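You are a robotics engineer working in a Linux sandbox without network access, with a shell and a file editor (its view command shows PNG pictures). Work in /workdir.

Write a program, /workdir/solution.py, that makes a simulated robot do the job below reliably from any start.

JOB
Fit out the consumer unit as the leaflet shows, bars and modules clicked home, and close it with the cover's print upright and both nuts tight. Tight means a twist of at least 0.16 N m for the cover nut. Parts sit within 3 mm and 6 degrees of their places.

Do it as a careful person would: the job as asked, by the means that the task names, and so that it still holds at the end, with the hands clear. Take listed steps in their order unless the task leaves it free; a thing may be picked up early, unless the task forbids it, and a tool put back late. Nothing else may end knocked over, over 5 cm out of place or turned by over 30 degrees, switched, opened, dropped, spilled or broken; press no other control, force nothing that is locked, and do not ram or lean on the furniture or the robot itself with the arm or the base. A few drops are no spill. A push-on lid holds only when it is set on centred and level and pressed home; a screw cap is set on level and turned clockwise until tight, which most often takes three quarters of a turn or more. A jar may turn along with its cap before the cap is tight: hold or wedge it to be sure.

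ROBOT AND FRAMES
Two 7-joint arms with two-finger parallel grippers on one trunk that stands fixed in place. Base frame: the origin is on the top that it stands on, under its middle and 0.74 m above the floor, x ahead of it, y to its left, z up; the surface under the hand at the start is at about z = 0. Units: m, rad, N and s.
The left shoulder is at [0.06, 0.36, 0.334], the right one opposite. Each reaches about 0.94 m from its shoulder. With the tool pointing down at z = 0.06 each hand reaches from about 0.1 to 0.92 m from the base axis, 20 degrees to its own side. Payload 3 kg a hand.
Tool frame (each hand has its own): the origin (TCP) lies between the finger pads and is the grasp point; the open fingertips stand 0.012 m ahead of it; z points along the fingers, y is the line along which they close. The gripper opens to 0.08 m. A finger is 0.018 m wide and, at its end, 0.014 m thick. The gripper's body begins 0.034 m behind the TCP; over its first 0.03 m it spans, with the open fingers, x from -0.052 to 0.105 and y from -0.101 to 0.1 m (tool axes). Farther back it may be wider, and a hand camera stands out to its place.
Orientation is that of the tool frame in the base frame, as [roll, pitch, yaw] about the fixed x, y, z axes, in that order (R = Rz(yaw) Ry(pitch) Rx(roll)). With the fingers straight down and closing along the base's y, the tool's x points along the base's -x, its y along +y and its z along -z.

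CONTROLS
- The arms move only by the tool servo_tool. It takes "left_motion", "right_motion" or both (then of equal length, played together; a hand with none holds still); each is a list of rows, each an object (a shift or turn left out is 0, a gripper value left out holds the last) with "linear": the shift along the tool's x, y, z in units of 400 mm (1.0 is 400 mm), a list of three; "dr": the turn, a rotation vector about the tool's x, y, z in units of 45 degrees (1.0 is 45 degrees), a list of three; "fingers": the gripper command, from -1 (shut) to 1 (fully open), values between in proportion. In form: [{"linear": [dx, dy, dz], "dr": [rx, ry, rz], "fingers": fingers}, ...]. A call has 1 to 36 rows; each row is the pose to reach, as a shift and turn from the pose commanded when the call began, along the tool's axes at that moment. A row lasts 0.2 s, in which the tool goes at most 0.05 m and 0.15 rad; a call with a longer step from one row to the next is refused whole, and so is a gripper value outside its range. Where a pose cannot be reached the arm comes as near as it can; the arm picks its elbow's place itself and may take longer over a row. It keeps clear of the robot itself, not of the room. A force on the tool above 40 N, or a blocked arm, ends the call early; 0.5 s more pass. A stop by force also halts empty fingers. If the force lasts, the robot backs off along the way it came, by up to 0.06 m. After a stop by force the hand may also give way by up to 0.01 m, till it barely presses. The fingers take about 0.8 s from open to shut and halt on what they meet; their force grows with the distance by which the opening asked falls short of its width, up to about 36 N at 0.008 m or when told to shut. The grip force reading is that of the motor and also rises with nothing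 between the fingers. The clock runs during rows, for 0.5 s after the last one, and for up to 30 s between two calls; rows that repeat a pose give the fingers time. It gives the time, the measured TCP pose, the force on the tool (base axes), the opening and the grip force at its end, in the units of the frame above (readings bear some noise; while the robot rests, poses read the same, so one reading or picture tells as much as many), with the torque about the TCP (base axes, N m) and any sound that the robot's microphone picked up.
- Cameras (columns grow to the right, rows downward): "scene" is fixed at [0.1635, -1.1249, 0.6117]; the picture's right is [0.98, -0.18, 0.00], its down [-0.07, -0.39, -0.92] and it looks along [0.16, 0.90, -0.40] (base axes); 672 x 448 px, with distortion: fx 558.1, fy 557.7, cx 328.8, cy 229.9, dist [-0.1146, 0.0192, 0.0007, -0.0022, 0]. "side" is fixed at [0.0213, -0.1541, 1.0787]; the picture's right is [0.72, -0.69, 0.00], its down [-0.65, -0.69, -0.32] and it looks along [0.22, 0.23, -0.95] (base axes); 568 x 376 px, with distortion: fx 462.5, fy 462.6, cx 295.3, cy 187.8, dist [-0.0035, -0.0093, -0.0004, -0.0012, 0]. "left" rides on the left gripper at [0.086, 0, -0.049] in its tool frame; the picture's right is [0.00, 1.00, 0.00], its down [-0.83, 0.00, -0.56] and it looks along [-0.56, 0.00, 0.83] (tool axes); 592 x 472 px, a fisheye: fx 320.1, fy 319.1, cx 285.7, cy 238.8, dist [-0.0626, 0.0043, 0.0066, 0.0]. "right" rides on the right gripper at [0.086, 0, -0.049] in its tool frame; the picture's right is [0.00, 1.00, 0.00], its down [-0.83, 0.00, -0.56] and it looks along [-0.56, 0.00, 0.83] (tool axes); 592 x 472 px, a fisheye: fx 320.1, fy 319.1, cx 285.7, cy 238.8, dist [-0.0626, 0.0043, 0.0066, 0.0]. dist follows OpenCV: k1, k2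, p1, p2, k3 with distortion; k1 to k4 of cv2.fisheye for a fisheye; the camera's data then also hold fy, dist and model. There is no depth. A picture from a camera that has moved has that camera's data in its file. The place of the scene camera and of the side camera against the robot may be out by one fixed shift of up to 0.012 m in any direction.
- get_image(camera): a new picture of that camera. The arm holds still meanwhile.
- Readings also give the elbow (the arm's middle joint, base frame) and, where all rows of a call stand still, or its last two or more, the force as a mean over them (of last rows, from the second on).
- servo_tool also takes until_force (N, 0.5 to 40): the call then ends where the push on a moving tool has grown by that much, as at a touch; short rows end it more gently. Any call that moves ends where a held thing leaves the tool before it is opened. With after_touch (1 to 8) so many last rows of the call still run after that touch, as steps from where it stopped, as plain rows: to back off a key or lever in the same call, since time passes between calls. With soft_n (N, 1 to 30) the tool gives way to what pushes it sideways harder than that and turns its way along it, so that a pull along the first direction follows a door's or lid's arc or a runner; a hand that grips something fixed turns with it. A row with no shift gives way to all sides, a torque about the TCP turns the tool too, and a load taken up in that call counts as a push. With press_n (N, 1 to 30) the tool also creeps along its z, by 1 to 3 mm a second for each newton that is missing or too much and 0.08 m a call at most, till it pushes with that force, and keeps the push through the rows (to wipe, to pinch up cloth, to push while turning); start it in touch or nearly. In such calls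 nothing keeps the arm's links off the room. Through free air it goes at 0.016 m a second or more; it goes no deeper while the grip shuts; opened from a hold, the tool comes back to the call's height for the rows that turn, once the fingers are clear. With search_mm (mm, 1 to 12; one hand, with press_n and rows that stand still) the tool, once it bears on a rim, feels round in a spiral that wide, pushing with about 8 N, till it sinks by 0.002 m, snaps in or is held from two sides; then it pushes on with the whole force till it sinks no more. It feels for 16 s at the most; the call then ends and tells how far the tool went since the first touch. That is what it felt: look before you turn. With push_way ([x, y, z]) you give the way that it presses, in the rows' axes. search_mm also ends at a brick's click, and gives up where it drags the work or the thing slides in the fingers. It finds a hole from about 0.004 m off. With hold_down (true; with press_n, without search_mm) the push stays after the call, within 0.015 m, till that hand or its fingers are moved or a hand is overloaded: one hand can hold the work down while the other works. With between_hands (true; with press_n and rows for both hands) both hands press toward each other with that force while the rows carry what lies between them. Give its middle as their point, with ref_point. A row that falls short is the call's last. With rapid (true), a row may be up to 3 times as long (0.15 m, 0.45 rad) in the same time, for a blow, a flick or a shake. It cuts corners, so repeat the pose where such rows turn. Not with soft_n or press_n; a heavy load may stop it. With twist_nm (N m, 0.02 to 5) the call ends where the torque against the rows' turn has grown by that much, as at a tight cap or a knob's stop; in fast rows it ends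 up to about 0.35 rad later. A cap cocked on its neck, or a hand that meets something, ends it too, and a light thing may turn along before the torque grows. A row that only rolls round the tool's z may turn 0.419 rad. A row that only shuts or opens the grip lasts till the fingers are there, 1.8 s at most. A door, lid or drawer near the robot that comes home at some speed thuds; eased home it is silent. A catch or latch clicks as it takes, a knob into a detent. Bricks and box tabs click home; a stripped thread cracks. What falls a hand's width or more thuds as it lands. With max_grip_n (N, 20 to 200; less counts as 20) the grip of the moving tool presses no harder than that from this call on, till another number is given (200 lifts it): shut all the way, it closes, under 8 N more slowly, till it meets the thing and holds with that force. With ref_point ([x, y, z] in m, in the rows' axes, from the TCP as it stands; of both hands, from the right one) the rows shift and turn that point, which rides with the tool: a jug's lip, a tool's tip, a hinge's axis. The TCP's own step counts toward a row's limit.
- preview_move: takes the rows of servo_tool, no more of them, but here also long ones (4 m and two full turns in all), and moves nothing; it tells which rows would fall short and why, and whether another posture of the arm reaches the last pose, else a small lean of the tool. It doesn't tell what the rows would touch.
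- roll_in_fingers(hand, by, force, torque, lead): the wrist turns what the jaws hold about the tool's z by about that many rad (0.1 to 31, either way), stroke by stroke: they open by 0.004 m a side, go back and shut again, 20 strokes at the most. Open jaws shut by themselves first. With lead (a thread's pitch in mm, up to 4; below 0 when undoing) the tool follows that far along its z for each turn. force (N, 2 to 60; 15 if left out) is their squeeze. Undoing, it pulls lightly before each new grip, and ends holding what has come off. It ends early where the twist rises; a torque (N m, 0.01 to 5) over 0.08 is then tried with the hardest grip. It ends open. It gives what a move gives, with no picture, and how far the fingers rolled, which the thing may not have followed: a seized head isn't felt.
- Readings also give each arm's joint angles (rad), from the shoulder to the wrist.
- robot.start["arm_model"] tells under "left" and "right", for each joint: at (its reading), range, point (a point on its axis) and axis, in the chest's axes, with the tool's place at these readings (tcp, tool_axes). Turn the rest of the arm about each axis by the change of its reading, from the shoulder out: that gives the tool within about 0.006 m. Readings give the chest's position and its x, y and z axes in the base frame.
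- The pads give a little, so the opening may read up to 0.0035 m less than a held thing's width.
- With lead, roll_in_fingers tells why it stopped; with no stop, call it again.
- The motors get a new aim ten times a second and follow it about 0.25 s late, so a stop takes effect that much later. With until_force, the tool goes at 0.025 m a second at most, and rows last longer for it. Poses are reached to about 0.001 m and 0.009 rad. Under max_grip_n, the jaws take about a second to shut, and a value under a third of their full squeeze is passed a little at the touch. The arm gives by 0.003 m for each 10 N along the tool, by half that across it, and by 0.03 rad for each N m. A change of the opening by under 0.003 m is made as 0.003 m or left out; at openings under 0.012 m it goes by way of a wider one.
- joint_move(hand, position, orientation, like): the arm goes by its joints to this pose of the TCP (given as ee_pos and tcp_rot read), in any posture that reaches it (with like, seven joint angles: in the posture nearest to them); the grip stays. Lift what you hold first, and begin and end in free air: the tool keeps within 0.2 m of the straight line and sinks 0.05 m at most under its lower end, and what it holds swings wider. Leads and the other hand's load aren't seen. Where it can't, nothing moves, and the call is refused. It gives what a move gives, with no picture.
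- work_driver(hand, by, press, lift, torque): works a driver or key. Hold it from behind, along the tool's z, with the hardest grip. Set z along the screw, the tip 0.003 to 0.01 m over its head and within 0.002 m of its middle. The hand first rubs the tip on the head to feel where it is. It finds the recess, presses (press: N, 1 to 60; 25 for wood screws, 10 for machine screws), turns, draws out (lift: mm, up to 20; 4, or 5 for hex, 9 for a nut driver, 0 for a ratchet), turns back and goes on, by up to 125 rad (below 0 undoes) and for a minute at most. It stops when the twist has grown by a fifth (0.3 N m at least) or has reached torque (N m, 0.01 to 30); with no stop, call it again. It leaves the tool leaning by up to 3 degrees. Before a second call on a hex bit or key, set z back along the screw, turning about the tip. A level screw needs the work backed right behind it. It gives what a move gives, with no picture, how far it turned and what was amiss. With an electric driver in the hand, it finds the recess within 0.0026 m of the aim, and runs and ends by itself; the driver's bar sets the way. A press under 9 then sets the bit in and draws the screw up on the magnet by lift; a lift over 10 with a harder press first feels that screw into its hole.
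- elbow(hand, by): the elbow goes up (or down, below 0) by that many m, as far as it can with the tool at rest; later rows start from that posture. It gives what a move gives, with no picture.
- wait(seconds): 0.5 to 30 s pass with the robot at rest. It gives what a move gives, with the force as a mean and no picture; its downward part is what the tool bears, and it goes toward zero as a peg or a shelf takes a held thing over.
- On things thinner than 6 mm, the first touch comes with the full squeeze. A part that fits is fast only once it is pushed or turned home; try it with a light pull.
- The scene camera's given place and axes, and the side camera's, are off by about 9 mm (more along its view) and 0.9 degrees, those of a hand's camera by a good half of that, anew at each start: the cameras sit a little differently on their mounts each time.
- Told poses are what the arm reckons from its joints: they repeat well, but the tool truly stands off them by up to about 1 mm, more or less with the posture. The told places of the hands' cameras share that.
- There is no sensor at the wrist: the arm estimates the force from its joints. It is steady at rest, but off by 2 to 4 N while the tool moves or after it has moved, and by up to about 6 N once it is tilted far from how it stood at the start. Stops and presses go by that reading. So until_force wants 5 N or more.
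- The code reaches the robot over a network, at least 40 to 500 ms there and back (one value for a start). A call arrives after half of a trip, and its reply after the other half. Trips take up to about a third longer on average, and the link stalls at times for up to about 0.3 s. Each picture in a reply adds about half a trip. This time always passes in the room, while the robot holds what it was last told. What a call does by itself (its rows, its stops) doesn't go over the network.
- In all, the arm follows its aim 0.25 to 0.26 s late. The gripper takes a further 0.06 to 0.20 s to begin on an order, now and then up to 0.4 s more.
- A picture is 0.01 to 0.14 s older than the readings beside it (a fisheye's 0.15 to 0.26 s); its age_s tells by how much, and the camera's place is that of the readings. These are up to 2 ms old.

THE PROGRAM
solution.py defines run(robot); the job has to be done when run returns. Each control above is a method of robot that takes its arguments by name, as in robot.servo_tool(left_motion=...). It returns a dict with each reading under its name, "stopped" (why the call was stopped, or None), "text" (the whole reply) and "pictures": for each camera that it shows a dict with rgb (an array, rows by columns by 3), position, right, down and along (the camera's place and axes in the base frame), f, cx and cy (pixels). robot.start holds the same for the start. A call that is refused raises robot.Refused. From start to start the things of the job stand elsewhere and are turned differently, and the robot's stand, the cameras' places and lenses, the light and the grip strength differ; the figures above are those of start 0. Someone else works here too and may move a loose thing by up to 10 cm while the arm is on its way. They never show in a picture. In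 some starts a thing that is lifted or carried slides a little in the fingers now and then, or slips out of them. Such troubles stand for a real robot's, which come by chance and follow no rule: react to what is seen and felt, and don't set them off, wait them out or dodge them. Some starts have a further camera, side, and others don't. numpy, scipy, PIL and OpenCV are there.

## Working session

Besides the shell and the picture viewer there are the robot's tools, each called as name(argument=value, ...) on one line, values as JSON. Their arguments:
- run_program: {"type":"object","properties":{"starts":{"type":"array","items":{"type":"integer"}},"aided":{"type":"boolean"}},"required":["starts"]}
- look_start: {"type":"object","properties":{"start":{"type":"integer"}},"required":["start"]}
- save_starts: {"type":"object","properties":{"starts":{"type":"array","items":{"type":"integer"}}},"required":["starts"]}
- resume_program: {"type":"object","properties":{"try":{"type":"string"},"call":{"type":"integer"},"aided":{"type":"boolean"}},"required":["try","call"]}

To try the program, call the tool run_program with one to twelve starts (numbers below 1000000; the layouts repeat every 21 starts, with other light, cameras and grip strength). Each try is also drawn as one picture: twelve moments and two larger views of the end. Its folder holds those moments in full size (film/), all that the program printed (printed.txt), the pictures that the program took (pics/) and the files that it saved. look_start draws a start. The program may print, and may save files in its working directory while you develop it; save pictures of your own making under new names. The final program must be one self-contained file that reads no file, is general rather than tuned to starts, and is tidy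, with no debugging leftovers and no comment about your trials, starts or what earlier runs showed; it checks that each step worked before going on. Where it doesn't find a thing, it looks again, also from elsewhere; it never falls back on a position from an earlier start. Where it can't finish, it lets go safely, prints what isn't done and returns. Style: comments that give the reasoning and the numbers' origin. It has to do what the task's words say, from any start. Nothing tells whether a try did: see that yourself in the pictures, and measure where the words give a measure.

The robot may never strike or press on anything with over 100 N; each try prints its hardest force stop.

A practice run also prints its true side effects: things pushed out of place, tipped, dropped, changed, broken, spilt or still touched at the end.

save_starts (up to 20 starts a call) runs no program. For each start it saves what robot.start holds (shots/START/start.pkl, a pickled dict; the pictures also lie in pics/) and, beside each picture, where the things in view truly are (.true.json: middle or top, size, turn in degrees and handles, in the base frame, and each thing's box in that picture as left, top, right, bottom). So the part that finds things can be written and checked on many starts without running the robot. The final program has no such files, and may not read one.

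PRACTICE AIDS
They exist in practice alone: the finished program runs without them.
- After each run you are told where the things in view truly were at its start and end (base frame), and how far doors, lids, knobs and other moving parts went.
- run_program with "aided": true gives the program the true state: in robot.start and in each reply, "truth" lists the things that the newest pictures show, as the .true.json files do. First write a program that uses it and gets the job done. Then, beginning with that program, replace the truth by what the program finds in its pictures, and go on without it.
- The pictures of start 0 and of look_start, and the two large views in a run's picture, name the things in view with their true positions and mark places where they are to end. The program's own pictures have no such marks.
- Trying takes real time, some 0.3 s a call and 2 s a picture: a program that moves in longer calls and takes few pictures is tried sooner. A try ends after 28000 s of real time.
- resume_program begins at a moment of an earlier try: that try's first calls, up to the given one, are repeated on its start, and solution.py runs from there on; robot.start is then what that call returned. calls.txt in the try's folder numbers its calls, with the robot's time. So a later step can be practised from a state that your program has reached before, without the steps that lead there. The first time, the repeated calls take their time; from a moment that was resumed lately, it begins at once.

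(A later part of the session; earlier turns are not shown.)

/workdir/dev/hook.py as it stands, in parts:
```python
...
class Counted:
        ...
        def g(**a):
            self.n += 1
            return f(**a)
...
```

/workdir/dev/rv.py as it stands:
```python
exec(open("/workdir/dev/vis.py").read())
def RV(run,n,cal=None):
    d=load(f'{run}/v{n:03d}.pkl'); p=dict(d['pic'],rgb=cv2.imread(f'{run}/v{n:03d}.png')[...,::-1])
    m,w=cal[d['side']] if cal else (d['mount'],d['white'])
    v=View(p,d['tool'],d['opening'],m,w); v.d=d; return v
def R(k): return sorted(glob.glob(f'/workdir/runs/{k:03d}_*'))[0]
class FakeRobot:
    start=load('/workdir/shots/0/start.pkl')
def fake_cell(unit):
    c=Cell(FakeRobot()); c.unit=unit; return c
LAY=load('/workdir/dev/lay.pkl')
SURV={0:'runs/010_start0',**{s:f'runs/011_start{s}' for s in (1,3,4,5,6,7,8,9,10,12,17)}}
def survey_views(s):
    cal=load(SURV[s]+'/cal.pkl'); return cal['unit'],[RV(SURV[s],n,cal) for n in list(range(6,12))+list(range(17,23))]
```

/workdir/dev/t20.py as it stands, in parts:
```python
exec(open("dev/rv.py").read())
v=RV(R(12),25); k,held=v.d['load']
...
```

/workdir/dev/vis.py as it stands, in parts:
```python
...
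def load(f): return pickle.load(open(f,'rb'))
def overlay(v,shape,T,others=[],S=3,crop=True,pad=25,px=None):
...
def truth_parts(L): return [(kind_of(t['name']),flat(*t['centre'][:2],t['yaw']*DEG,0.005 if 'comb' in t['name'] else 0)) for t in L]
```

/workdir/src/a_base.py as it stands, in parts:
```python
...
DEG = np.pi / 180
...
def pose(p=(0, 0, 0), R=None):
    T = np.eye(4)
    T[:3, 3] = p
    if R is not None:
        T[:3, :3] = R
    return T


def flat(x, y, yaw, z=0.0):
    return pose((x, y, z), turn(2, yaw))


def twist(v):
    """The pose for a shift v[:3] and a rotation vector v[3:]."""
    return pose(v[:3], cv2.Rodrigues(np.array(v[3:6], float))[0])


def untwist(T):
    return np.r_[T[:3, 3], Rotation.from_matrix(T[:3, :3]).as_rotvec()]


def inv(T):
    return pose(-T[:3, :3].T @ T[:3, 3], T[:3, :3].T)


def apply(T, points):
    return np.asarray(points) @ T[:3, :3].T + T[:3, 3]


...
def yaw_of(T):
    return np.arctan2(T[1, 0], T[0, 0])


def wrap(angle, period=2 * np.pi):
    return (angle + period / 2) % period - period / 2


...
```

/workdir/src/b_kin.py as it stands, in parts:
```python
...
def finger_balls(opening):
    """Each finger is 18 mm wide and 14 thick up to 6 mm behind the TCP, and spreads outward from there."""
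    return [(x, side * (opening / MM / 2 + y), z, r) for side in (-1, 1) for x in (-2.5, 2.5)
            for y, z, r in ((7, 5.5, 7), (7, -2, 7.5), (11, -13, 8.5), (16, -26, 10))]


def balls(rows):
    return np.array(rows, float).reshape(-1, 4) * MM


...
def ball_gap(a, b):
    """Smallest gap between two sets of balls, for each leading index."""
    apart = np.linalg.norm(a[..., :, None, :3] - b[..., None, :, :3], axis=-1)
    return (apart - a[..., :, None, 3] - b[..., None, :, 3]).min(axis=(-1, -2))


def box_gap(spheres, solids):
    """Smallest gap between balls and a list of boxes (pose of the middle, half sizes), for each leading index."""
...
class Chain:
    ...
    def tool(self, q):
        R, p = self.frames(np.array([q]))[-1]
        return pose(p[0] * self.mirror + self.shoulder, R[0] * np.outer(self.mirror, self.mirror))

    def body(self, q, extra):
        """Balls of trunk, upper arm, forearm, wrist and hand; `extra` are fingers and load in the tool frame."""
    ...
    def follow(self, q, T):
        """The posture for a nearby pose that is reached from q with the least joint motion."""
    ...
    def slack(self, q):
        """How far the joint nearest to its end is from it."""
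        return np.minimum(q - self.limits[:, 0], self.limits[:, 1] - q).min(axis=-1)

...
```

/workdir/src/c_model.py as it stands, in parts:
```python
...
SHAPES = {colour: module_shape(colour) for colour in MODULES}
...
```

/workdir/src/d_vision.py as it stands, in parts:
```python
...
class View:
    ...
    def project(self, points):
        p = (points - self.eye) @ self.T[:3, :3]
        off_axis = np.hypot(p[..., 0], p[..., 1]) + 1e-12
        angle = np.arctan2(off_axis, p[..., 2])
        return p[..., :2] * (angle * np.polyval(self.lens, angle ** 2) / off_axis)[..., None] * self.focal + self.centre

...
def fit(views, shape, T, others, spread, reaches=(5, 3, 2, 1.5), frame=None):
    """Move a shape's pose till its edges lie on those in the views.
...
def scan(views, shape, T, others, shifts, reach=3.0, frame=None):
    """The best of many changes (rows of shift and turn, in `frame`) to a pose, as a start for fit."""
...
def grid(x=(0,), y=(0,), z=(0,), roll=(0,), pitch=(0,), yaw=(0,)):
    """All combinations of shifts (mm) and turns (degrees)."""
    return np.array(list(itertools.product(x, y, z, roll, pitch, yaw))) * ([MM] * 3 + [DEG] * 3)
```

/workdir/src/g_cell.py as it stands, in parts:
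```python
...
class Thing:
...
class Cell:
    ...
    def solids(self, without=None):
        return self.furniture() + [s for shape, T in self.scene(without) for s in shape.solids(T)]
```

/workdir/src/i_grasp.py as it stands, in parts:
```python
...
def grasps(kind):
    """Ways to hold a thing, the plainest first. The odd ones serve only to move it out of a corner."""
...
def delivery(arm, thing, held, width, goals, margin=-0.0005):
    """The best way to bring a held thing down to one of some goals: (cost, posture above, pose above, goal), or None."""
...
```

resume_program(try="012_start0", call=72, aided=true)

```text
start 0: the program crashed; ended at 193 s after 19 calls; force stops 1, the hardest at 65 N; side effects: cu neutral bar is still touched; picture: runs/013_start0/film.png
truly, at the start (base frame, m): cable inlet middle [0.166, 0.137, 0.012], turned -92.0 degrees; cable inlet middle [0.208, 0.014, 0.012], turned -101.0 degrees; comb busbar middle [0.485, -0.17, 0.015], turned -90.0 degrees; consumer unit cover middle [0.396, 0.43, 0.028], turned -83.0 degrees; neutral bar middle [0.164, 0.264, 0.011], turned -122.0 degrees; earth bar middle [0.252, 0.406, 0.011], turned -110.0 degrees; red main switch middle [0.376, -0.231, 0.037], turned -92.0 degrees; yellow trip switch middle [0.394, -0.103, 0.037], turned -107.0 degrees; purple marked breaker middle [0.251, -0.254, 0.037], turned -94.0 degrees; blue marked breaker middle [0.224, -0.096, 0.037], turned -100.0 degrees; blue marked breaker middle [0.137, -0.246, 0.037], turned -113.0 degrees; black marked breaker middle [0.259, -0.199, 0.037], turned -97.0 degrees; green marked breaker middle [0.25, -0.321, 0.037], turned -65.0 degrees; green marked breaker middle [0.282, -0.149, 0.037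], turned -80.0 degrees; stair timer module middle [0.393, -0.168, 0.035], turned -98.0 degrees; blank module middle [0.402, -0.306, 0.033], turned -99.0 degrees
truly, at the end (base frame, m): cable inlet middle [0.166, 0.137, 0.012], turned -92.0 degrees; cable inlet middle [0.208, 0.014, 0.012], turned -101.0 degrees; comb busbar middle [0.485, -0.17, 0.015], turned -90.0 degrees; consumer unit cover middle [0.396, 0.43, 0.028], turned -83.0 degrees; neutral bar middle [0.15, 0.251, 0.035], turned -60.0 degrees; earth bar middle [0.252, 0.406, 0.011], turned -110.0 degrees; red main switch middle [0.376, -0.231, 0.037], turned -92.0 degrees; yellow trip switch middle [0.394, -0.103, 0.037], turned -107.0 degrees; purple marked breaker middle [0.251, -0.254, 0.037], turned -94.0 degrees; blue marked breaker middle [0.224, -0.096, 0.037], turned -100.0 degrees; blue marked breaker middle [0.137, -0.246, 0.037], turned -113.0 degrees; black marked breaker middle [0.259, -0.199, 0.037], turned -97.0 degrees; green marked breaker middle [0.25, -0.321, 0.037], turned -65.0 degrees; green marked breaker middle [0.282, -0.149, 0.037], turned -80.0 degrees; stair timer module middle [0.393, -0.168, 0.035], turned -98.0 degrees; blank module middle [0.402, -0.306, 0.033], turned -99.0 degrees
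0.02] w 80.0  
   [157s] joint_move l [203.3 229.2 111. ] yaw 88.0 tilt 45.2 F [ 1.8  0.6 -0.5] M [-0.26  0.17  0.09] w 80.0  
   view 23 left
   sight neutral 0.65 [ 0.3 -0.6  0.   0.   0.  -4.4]
the left hand cannot get down to the neutral that way
 choice ('left', 568) cost 93 q [ 1.23 -0.14 -0.01  2.97 -0.3   1.08 -0.13] [155.1 252.5  20.9] yaw 87.9 tilt 45.0 [150. 250.   0.] yaw -60.1 tilt 0.0
   [175s] joint_move l [153.8 223.2 111.4] yaw 88.2 tilt 45.1 F [ 2.4  0.2 -0.3] M [-0.07  0.22  0.06] w 80.0  
   view 24 left
   sight neutral 1.00 [ 0.3  1.4  0.1 -0.   0.   2. ]
   [179s] servo_tool l [154.8 222.  111.3] yaw 87.7 tilt 45.1 F [ 1.7  0.9 -0.5] M [-0.12  0.21 -0.03] w 40.0  
   [181s] servo_tool l [155.  238.8  61.2] yaw 88.2 tilt 45.2 F [ 1.4 -0.1 -0.3] M [-0.13  0.24 -0.08] w 40.0  
   [184s] servo_tool l [155.8 252.2  21.4] yaw 88.2 tilt 45.1 F [1.1 0.3 0.2] M [-0.23  0.23 -0.08] w 40.0  
   [185s] servo_tool l [155.8 252.1  21.7] yaw 88.2 tilt 45.1 F [ 0.7 -0.5  1.6] M [-0.15  0.26 -0.07] w 13.3  
   [187s] servo_tool l [154.5 221.8 111.3] yaw 88.2 tilt 45.1 F [ 1.6  0.6 -2. ] M [ 0.01  0.08 -0.02] w 13.3  
   [188s] joint_move l [159.2 237.1 171.4] yaw 119.8 tilt 44.7 F [ 5.4 -0.3 -3.5] M [-0.07 -0.06 -0.43] w 13.6  
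   [192s] servo_tool l [158.1 237.3  44.6] yaw 119.8 tilt 45.7 F [1.3 0.6 1. ] M [-0.17  0.18 -0.09] w 7.1  stopped in row 10 (left hand): the force on the tool passed its limit at 65 N (the readings are from after the stop); the commanded pose is now the measured one
   [193s] servo_tool l [158.1 237.   44.6] yaw 119.9 tilt 45.7 F [ 1.7 -0.1 -1.1] M [-0.12  0.17 -0.05] w 6.8  stopped in row 2 (left hand): the force on the tool changed by as much as was asked; the commanded pose now lies on the row's line, as far along as the tool got
Traceback (most recent call last):
  File "solution.py", line 1367, in run
    arm = fetch(cell, kind, cell.unit @ place)
  File "solution.py", line 1249, in fetch
    put_down(choice.arm, spot)
    ~~~~~~~~^^^^^^^^^^^^^^^^^^
  File "solution.py", line 1190, in put_down
    check_load(arm)
    ~~~~~~~~~~^^^^^
  File "solution.py", line 1109, in check_load
    raise Lost(f'the {arm.load.kind} has slipped out of the fingers')
<run_path>.Lost: the neutral has slipped out of the fingers
```

```bash
cd /workdir && ls runs/013_start0/film runs/013_start0/pics | head -40; tail -8 runs/013_start0/calls.txt | cut -c1-400
```

```text
runs/013_start0/film:
00_0s.png
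01_18s.png
02_30s.png
03_44s.png
04_55s.png
05_68s.png
06_86s.png
07_108s.png
08_120s.png
09_148s.png
10_175s.png
11_193s.png

runs/013_start0/pics:
091_right.json
091_right.png
099_left.json
099_left.png
104_left.json
104_left.png
84 179.3 s servo_tool
85 180.9 s servo_tool
86 183.5 s servo_tool
87 184.8 s servo_tool
88 187.0 s servo_tool
89 188.5 s joint_move
90 191.6 s servo_tool
91 192.8 s servo_tool
```

View /workdir/runs/013_start0/film.png

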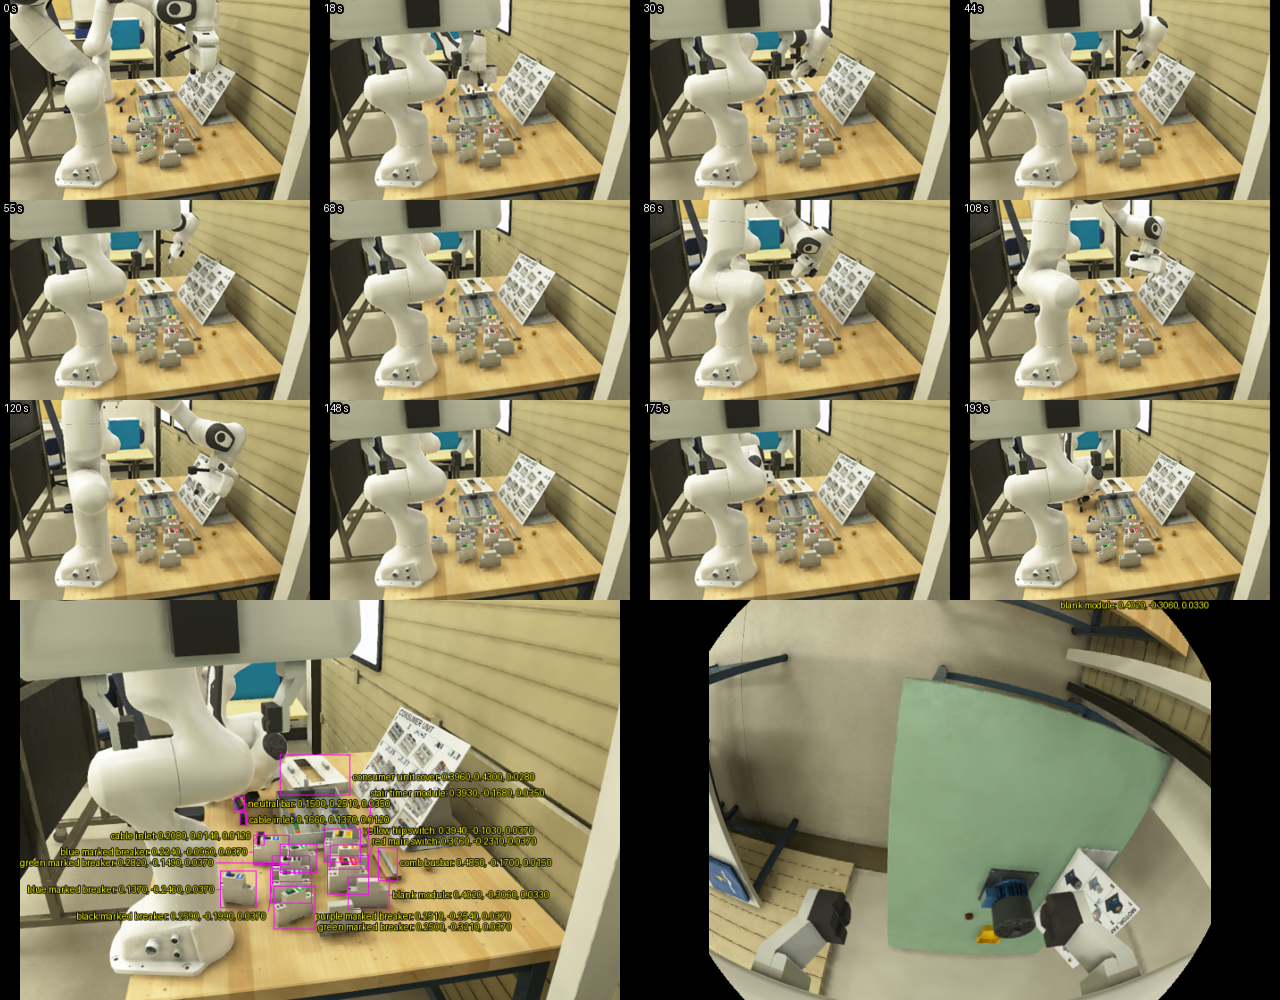

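```bash
cd /workdir && python3 -c "
import cv2,numpy as np,json
a=[cv2.imread(f'runs/013_start0/pics/{n}_left.png') for n in ('099','104')]
cv2.imwrite('view/a.png',np.hstack(a))
print(json.load(open('runs/013_start0/pics/104_left.json')))
"; ls runs/013_start0
```

```text
{'position': [0.1539, 0.2503, 0.2076], 'right': [0.9992, -0.0399, -0.0], 'down': [-0.0392, -0.9812, -0.1891], 'along': [0.0075, 0.1889, -0.982], 'f': 320.1, 'cx': 285.7, 'cy': 238.8, 'fy': 319.1, 'dist': [-0.0626, 0.0043, 0.0066, 0.0], 'model': 'fisheye', 'age_s': 0.182}
calls.txt
film
film.png
pics
printed.txt
solution.py
v023.pkl
v023.png
v024.pkl
v024.png
```

View /workdir/view/a.png

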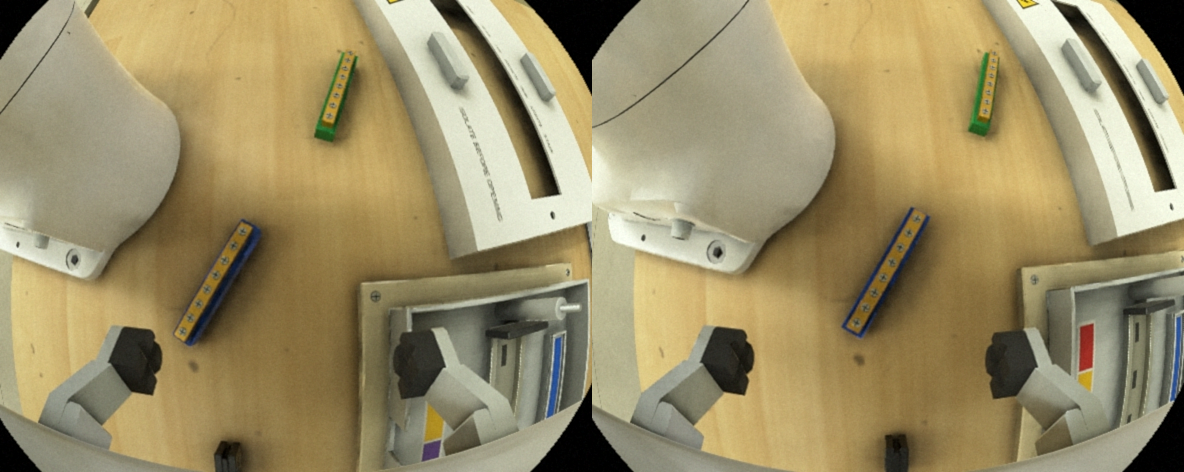

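```bash
cd /workdir && cat > dev/t21.py <<'E'
exec(open("dev/rv.py").read())
def draw(v,base,S=1.5):
    im=cv2.resize(v.rgb[...,::-1].astype(np.uint8),None,fx=S,fy=S,interpolation=cv2.INTER_CUBIC)
    for r in (0.07,0.09,0.11):
        a=np.arange(0,360,3)*DEG
        for p in v.project(np.c_[base[0]+r*np.cos(a),base[1]+r*np.sin(a),0*a]): cv2.circle(im,tuple((p*S).astype(int)),1,(0,0,255),-1)
    for a in range(0,360,30):
        p=v.project(np.array([[base[0]+0.125*np.cos(a*DEG),base[1]+0.125*np.sin(a*DEG),0]]))[0]
        cv2.putText(im,str(a),tuple((p*S).astype(int)),0,0.4,(255,0,0),1)
    return im
a=draw(RV(R(13),24),(0.06,0.36))
ims=[a]
v=RV(R(12),19); print(v.eye); ims.append(draw(v,(0.06,-0.36)))
v=RV(R(12),22); print(v.eye); ims.append(draw(v,(0.06,-0.36)))
v=RV(R(12),11); print(v.eye); ims.append(draw(v,(0.06,0.36)))
cv2.imwrite('view/a.png',np.vstack([np.hstack(ims[:2]),np.hstack(ims[2:])]))
E
python3 dev/t21.py
```

```text
[ 0.2486 -0.2694  0.3314]
[ 0.2392 -0.4969  0.3312]
[0.2416 0.5052 0.3281]
```

View /workdir/view/a.png

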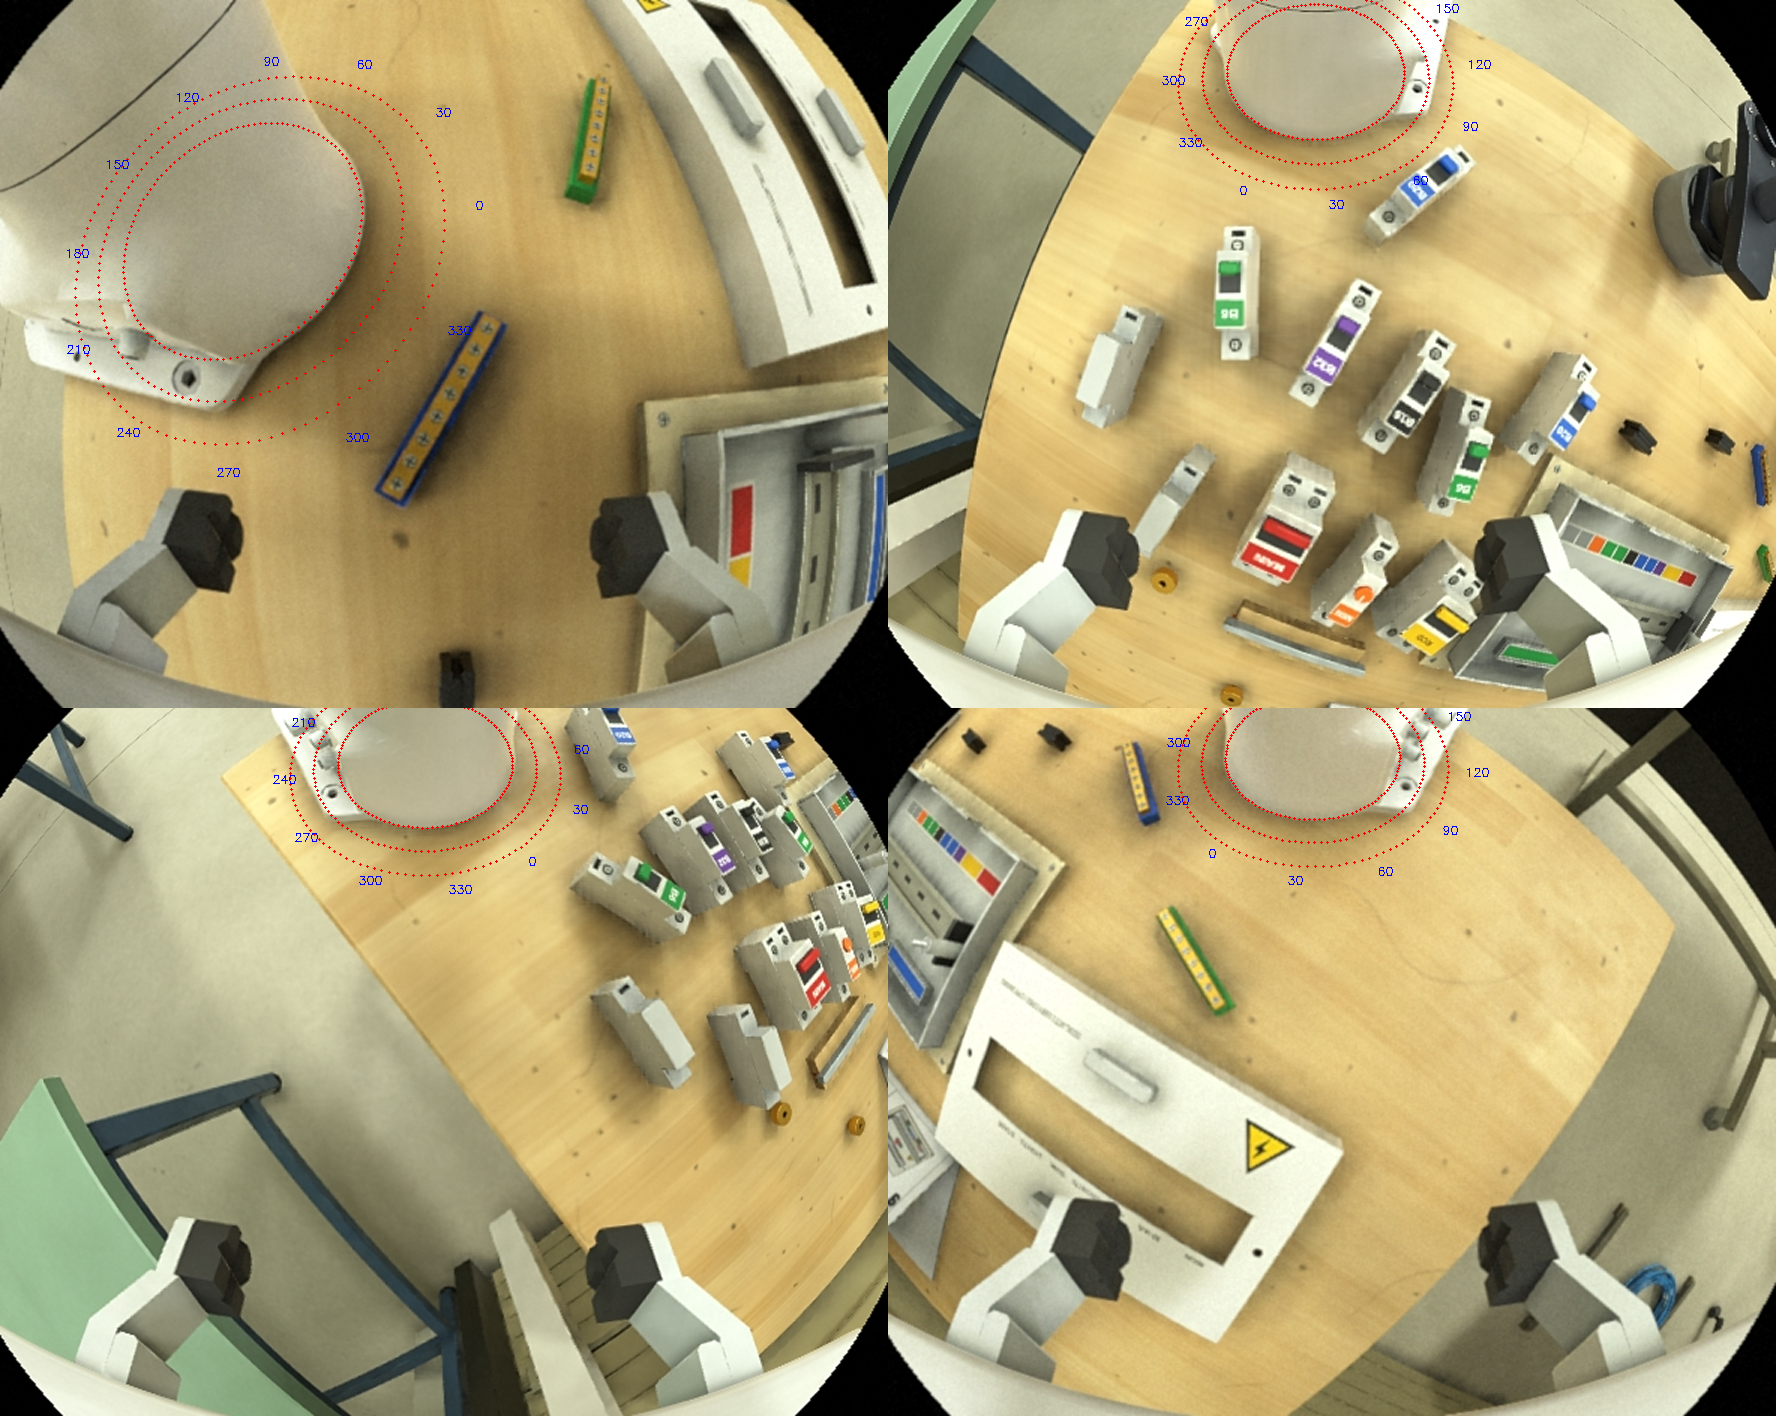

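```bash
cd /workdir && cat > dev/t22.py <<'E'
exec(open("dev/rv.py").read())
v=RV(R(13),24); c=fake_cell(v.d['unit']); c.things=[Thing(k,T) for k,T,s in v.d['things']]
th=[t for t in c.things if t.kind=='neutral'][0]; g=grasps('neutral')[568]; a=c.left
spot=flat(.15,.25,-60.1*DEG)
w=delivery(a,th,g.held,0.0133,[spot],margin=-0.002); q=w[1]; print(w[2][:3,3],q)
for z in (0.17,0.12,0.08,0.06,0.0446,0.03,0.021):
    T=spot@inv(g.held); T[2,3]=z
    for _ in range(3): q=a.chain.follow(q,T)
    b=a.chain.body(q[None],balls(finger_balls(0.0133)))
    trunk,upper,fore,wrist,hand=b
    print(z,q.round(2),'slack',a.chain.slack(q).round(3),'gaps',[ball_gap(x,trunk).round(3) for x in (fore[:,3:],wrist,hand)],[ball_gap(x,upper[:,:4]).round(3) for x in (wrist,hand)],'room',[box_gap(x,c.solids(without=th)).round(3) for x in (fore,wrist,hand)])
print(a.chain.limits)
E
python3 dev/t22.py; head -c 1500 runs/013_start0/printed.txt
```

```text
[0.1575 0.237  0.1708] [ 0.9167 -0.3667  0.0583  2.939  -0.0412  1.3521 -0.0609]
0.17 [ 0.92 -0.36  0.06  2.94 -0.04  1.35 -0.06] slack 0.097 gaps [array([0.119]), array([0.158]), array([0.058])] [array([0.175]), array([0.11])] room [array([0.08]), array([0.171]), array([0.1])]
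0.12 [ 0.91 -0.17  0.06  2.95 -0.05  1.14 -0.04] slack 0.085 gaps [array([0.114]), array([0.161]), array([0.049])] [array([0.177]), array([0.139])] room [array([0.082]), array([0.14]), array([0.08])]
0.08 [ 0.9   0.01  0.06  2.94 -0.08  0.98 -0.02] slack 0.098 gaps [array([0.117]), array([0.157]), array([0.05])] [array([0.183]), array([0.166])] room [array([0.084]), array([0.121]), array([0.056])]
0.06 [ 0.9   0.1   0.06  2.92 -0.09  0.9  -0.01] slack 0.112 gaps [array([0.12]), array([0.155]), array([0.05])] [array([0.188]), array([0.18])] room [array([0.085]), array([0.11]), array([0.038])]
0.0446 [ 0.9   0.17  0.05  2.91 -0.1   0.85  0.  ] slack 0.126 gaps [array([0.124]), array([0.155]), array([0.046])] [array([0.192]), array([0.191])] room [array([0.083]), array([0.096]), array([0.024])]
0.03 [ 0.9   0.24  0.05  2.89 -0.12  0.8   0.01] slack 0.142 gaps [array([0.127]), array([0.156]), array([0.041])] [array([0.196]), array([0.201])] room [array([0.073]), array([0.082]), array([0.012])]
0.021 [ 0.9   0.28  0.04  2.88 -0.12  0.77  0.02] slack 0.153 gaps [array([0.127]), array([0.155]), array([0.038])] [array([0.199]), array([0.208])] room [array([0.067]), array([0.074]), array([0.006])]
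[[-2.8623  2.8623]
 [-1.7279  1.7279]
 [-2.8623  2.8623]
 [ 0.1047  3.0369]
 [-2.8623  2.8623]
 [-0.576   3.1241]
 [-3.6477  2.0769]]
STEP 0 neutral
 choice ('left', 388) cost 85 q [ 0.98 -0.1   0.07  2.92 -0.43  1.07 -0.2 ] [163.8 265.1  20.9] yaw 88.1 tilt 45.0 [200. 275.   0.] yaw -0.1 tilt 0.0
   [148s] joint_move r [ 137.6 -813.   524.6] yaw 99.8 tilt 0.3 F [-0.4 -1.  -0.4] M [0.16 0.07 0.16] w 80.0  
   [153s] joint_move l [395.4 481.  319.1] yaw -167.1 tilt 26.0 F [ 0.8 -0.3 -0.6] M [-0.11  0.13 -0.14] w 80.0  
   [155s] joint_move l [201.4 265.3 185.3] yaw 121.6 tilt 52.2 F [ 2.7 -0.4 -1.4] M [-0.07  0.34 -0.02] w 80.0  
   [157s] joint_move l [203.3 229.2 111. ] yaw 88.0 tilt 45.2 F [ 1.8  0.6 -0.5] M [-0.26  0.17  0.09] w 80.0  
   view 23 left
   sight neutral 0.65 [ 0.3 -0.6  0.   0.   0.  -4.4]
the left hand cannot get down to the neutral that way
 choice ('left', 568) cost 93 q [ 1.23 -0.14 -0.01  2.97 -0.3   1.08 -0.13] [155.1 252.5  20.9] yaw 87.9 tilt 45.0 [150. 250.   0.] yaw -60.1 tilt 0.0
   [175s] joint_move l [153.8 223.2 111.4] yaw 88.2 tilt 45.1 F [ 2.4  0.2 -0.3] M [-0.07  0.22  0.06] w 80.0  
   view 24 left
   sight neutral 1.00 [ 0.3  1.4  0.1 -0.   0.   2. ]
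   [179s] servo_tool l [154.8 222.  111.3] yaw 87.7 tilt 45.1 F [ 1.7  0.9 -0.5] M [-0.12  0.21 -0.03] w 40.0  
   [181s] servo_tool l [155.  238.8  61.2] yaw 88.2 tilt 45.2 F [ 1.4 -0.1 -0.3] M [-0.13  0.24 -0.08] w 40.0  
   [184s] servo_tool l [155.8 252.2  21.4] yaw 88.2 tilt 45.1 F [1.1 0.3 0.2] M [-0.23  0.23 -0.08] w 40.0  
   [185s] servo_tool l [155.8 252.1  21.7] yaw 88.2 tilt 45.1 F [ 0.7 -0.5  1.6] M [-0.15  0.26
```

View /workdir/runs/013_start0/film/11_193s.png

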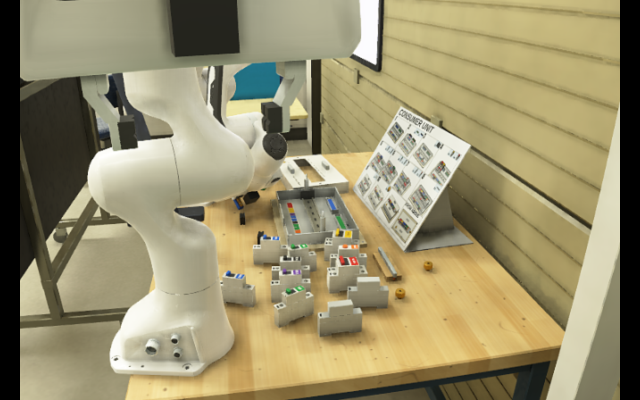

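```bash
cd /workdir && cat > dev/t23.py <<'E'
exec(open("dev/rv.py").read())
v=RV(R(12),25); k,held=v.d['load']; T0=v.tool@held; S=SHAPES[k]
res=[]
for pitch in range(-40,41,10):
  for roll in (-20,0,20):
    T=T0@pose((0,0,0.011))@twist([0,0,0,roll*DEG,pitch*DEG,0])@pose((0,0,-0.011))
    T=scan([v],S,T,[],grid(range(-9,10,3),(-2,0,2),range(-9,10,3),(0,),(-3,3),range(-12,13,3)),4)
    T,s=fit([v],S,T,[],[0.004]*3+[0.1]*3,(5,4,3,2,1.5)); res.append((s,T))
res.sort(key=lambda r:-r[0])
for s,T in res[:4]: print(round(s,2),(untwist(inv(T0)@T)*[1e3,1e3,1e3,1/DEG,1/DEG,1/DEG]).round(1),apply(T,(0,0,0.011)))
cv2.imwrite('view/a.png',overlay(v,S,res[0][1],S=2.5))
E
python3 dev/t23.py
```

```text
1.0 [  2.    2.2  -7.7   0.  -21.1  -6.6] [0.1536 0.2536 0.1531]
1.0 [  1.9   2.1  -8.7   0.  -18.4  -6.6] [0.1537 0.2532 0.1522]
1.0 [  1.7   1.2  -6.1  -2.8 -23.9  -7.2] [0.1529 0.2541 0.1544]
0.95 [  3.9   2.   -6.1  -0.2 -30.3  -6.3] [0.1537 0.2533 0.1539]
```

```bash
cd /workdir && cat > dev/t24.py <<'E'
exec(open("dev/rv.py").read())
for s in range(20):
    L=LAY[s]; out=[]
    for k,T in truth_parts(L):
        for by in (0.36,-0.36):
            d=T[:2,3]-(0.06,by)
            if np.linalg.norm(d)<(0.2 if k in('earth','neutral') else 0.16):
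                az=np.arctan2(d[1],d[0]); out.append(f'{k}({np.linalg.norm(d)*1000:.0f}@{az/DEG:.0f},rel{wrap(yaw_of(T)-az,np.pi)/DEG:.0f})')
    print(s,round([t for t in L if 'comb' in t['name']][0]['centre'][1]+0.27,2),' '.join(out))
# plan drawing
def plan(s,S=600):
    im=np.full((int(.62*S),int(1.3*S),3),255,np.uint8); P=lambda p:(int((0.65-p[1])*S),int((0.6-p[0])*S))
    L=LAY[s]; uy=[t for t in L if 'comb' in t['name']][0]['centre'][1]+0.27
    for k,T in truth_parts(L)+[('unit',flat(.36,uy,-np.pi/2))]:
        lo,hi=SHAPES[k].low.min(0),SHAPES[k].high.max(0)
        c=apply(T,[(lo[0],lo[1],0),(hi[0],lo[1],0),(hi[0],hi[1],0),(lo[0],hi[1],0)])
        cv2.polylines(im,[np.array([P(p) for p in c])],True,{'earth':(0,160,0),'neutral':(255,0,0)}.get(k,(0,0,0)),1,cv2.LINE_AA)
    for by in (.36,-.36): cv2.circle(im,P((.06,by)),int(.07*S),(0,0,255),1)
    cv2.putText(im,str(s),(5,20),0,0.6,(0,0,0)); return im
cv2.imwrite('view/a.png',np.vstack([np.hstack([plan(a),plan(b)]) for a,b in ((4,7),(12,17),(9,3))]))
E
python3 dev/t24.py
```

```text
0 0.1 neutral(142@-43,rel-79) earth(197@13,rel57) blue(138@56,rel11)
1 0.05 neutral(161@-47,rel-9) earth(162@-8,rel73)
2 0.0 neutral(195@-73,rel-13) earth(159@-20,rel-72)
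3 0.05 neutral(200@-57,rel-45) earth(165@31,rel47) blue(153@53,rel24)
4 -0.05 earth(127@-31,rel87)
5 -0.1 earth(196@-33,rel-51)
6 0.1 neutral(194@-2,rel64) earth(151@32,rel47) blue(151@28,rel41)
7 0.05 earth(114@7,rel-87) black(158@57,rel13)
8 -0.05 earth(154@-59,rel8) black(154@48,rel29)
9 -0.1 blue(146@-37,rel-44)
10 0.05 neutral(178@-48,rel-74)
11 0.0 neutral(167@-56,rel-8) earth(122@15,rel-77)
12 0.1 earth(123@20,rel64)
13 0.1 neutral(175@-36,rel-60) blue(159@27,rel69)
14 -0.1 earth(160@-58,rel-48)
15 0.05 neutral(198@-58,rel-60) earth(178@36,rel60) blue(159@8,rel-83)
16 0.0 earth(142@22,rel40)
17 0.1 neutral(188@-15,rel-56) earth(137@41,rel83)
18 0.0 earth(166@-9,rel-66)
19 0.05 earth(158@1,rel-62)
```

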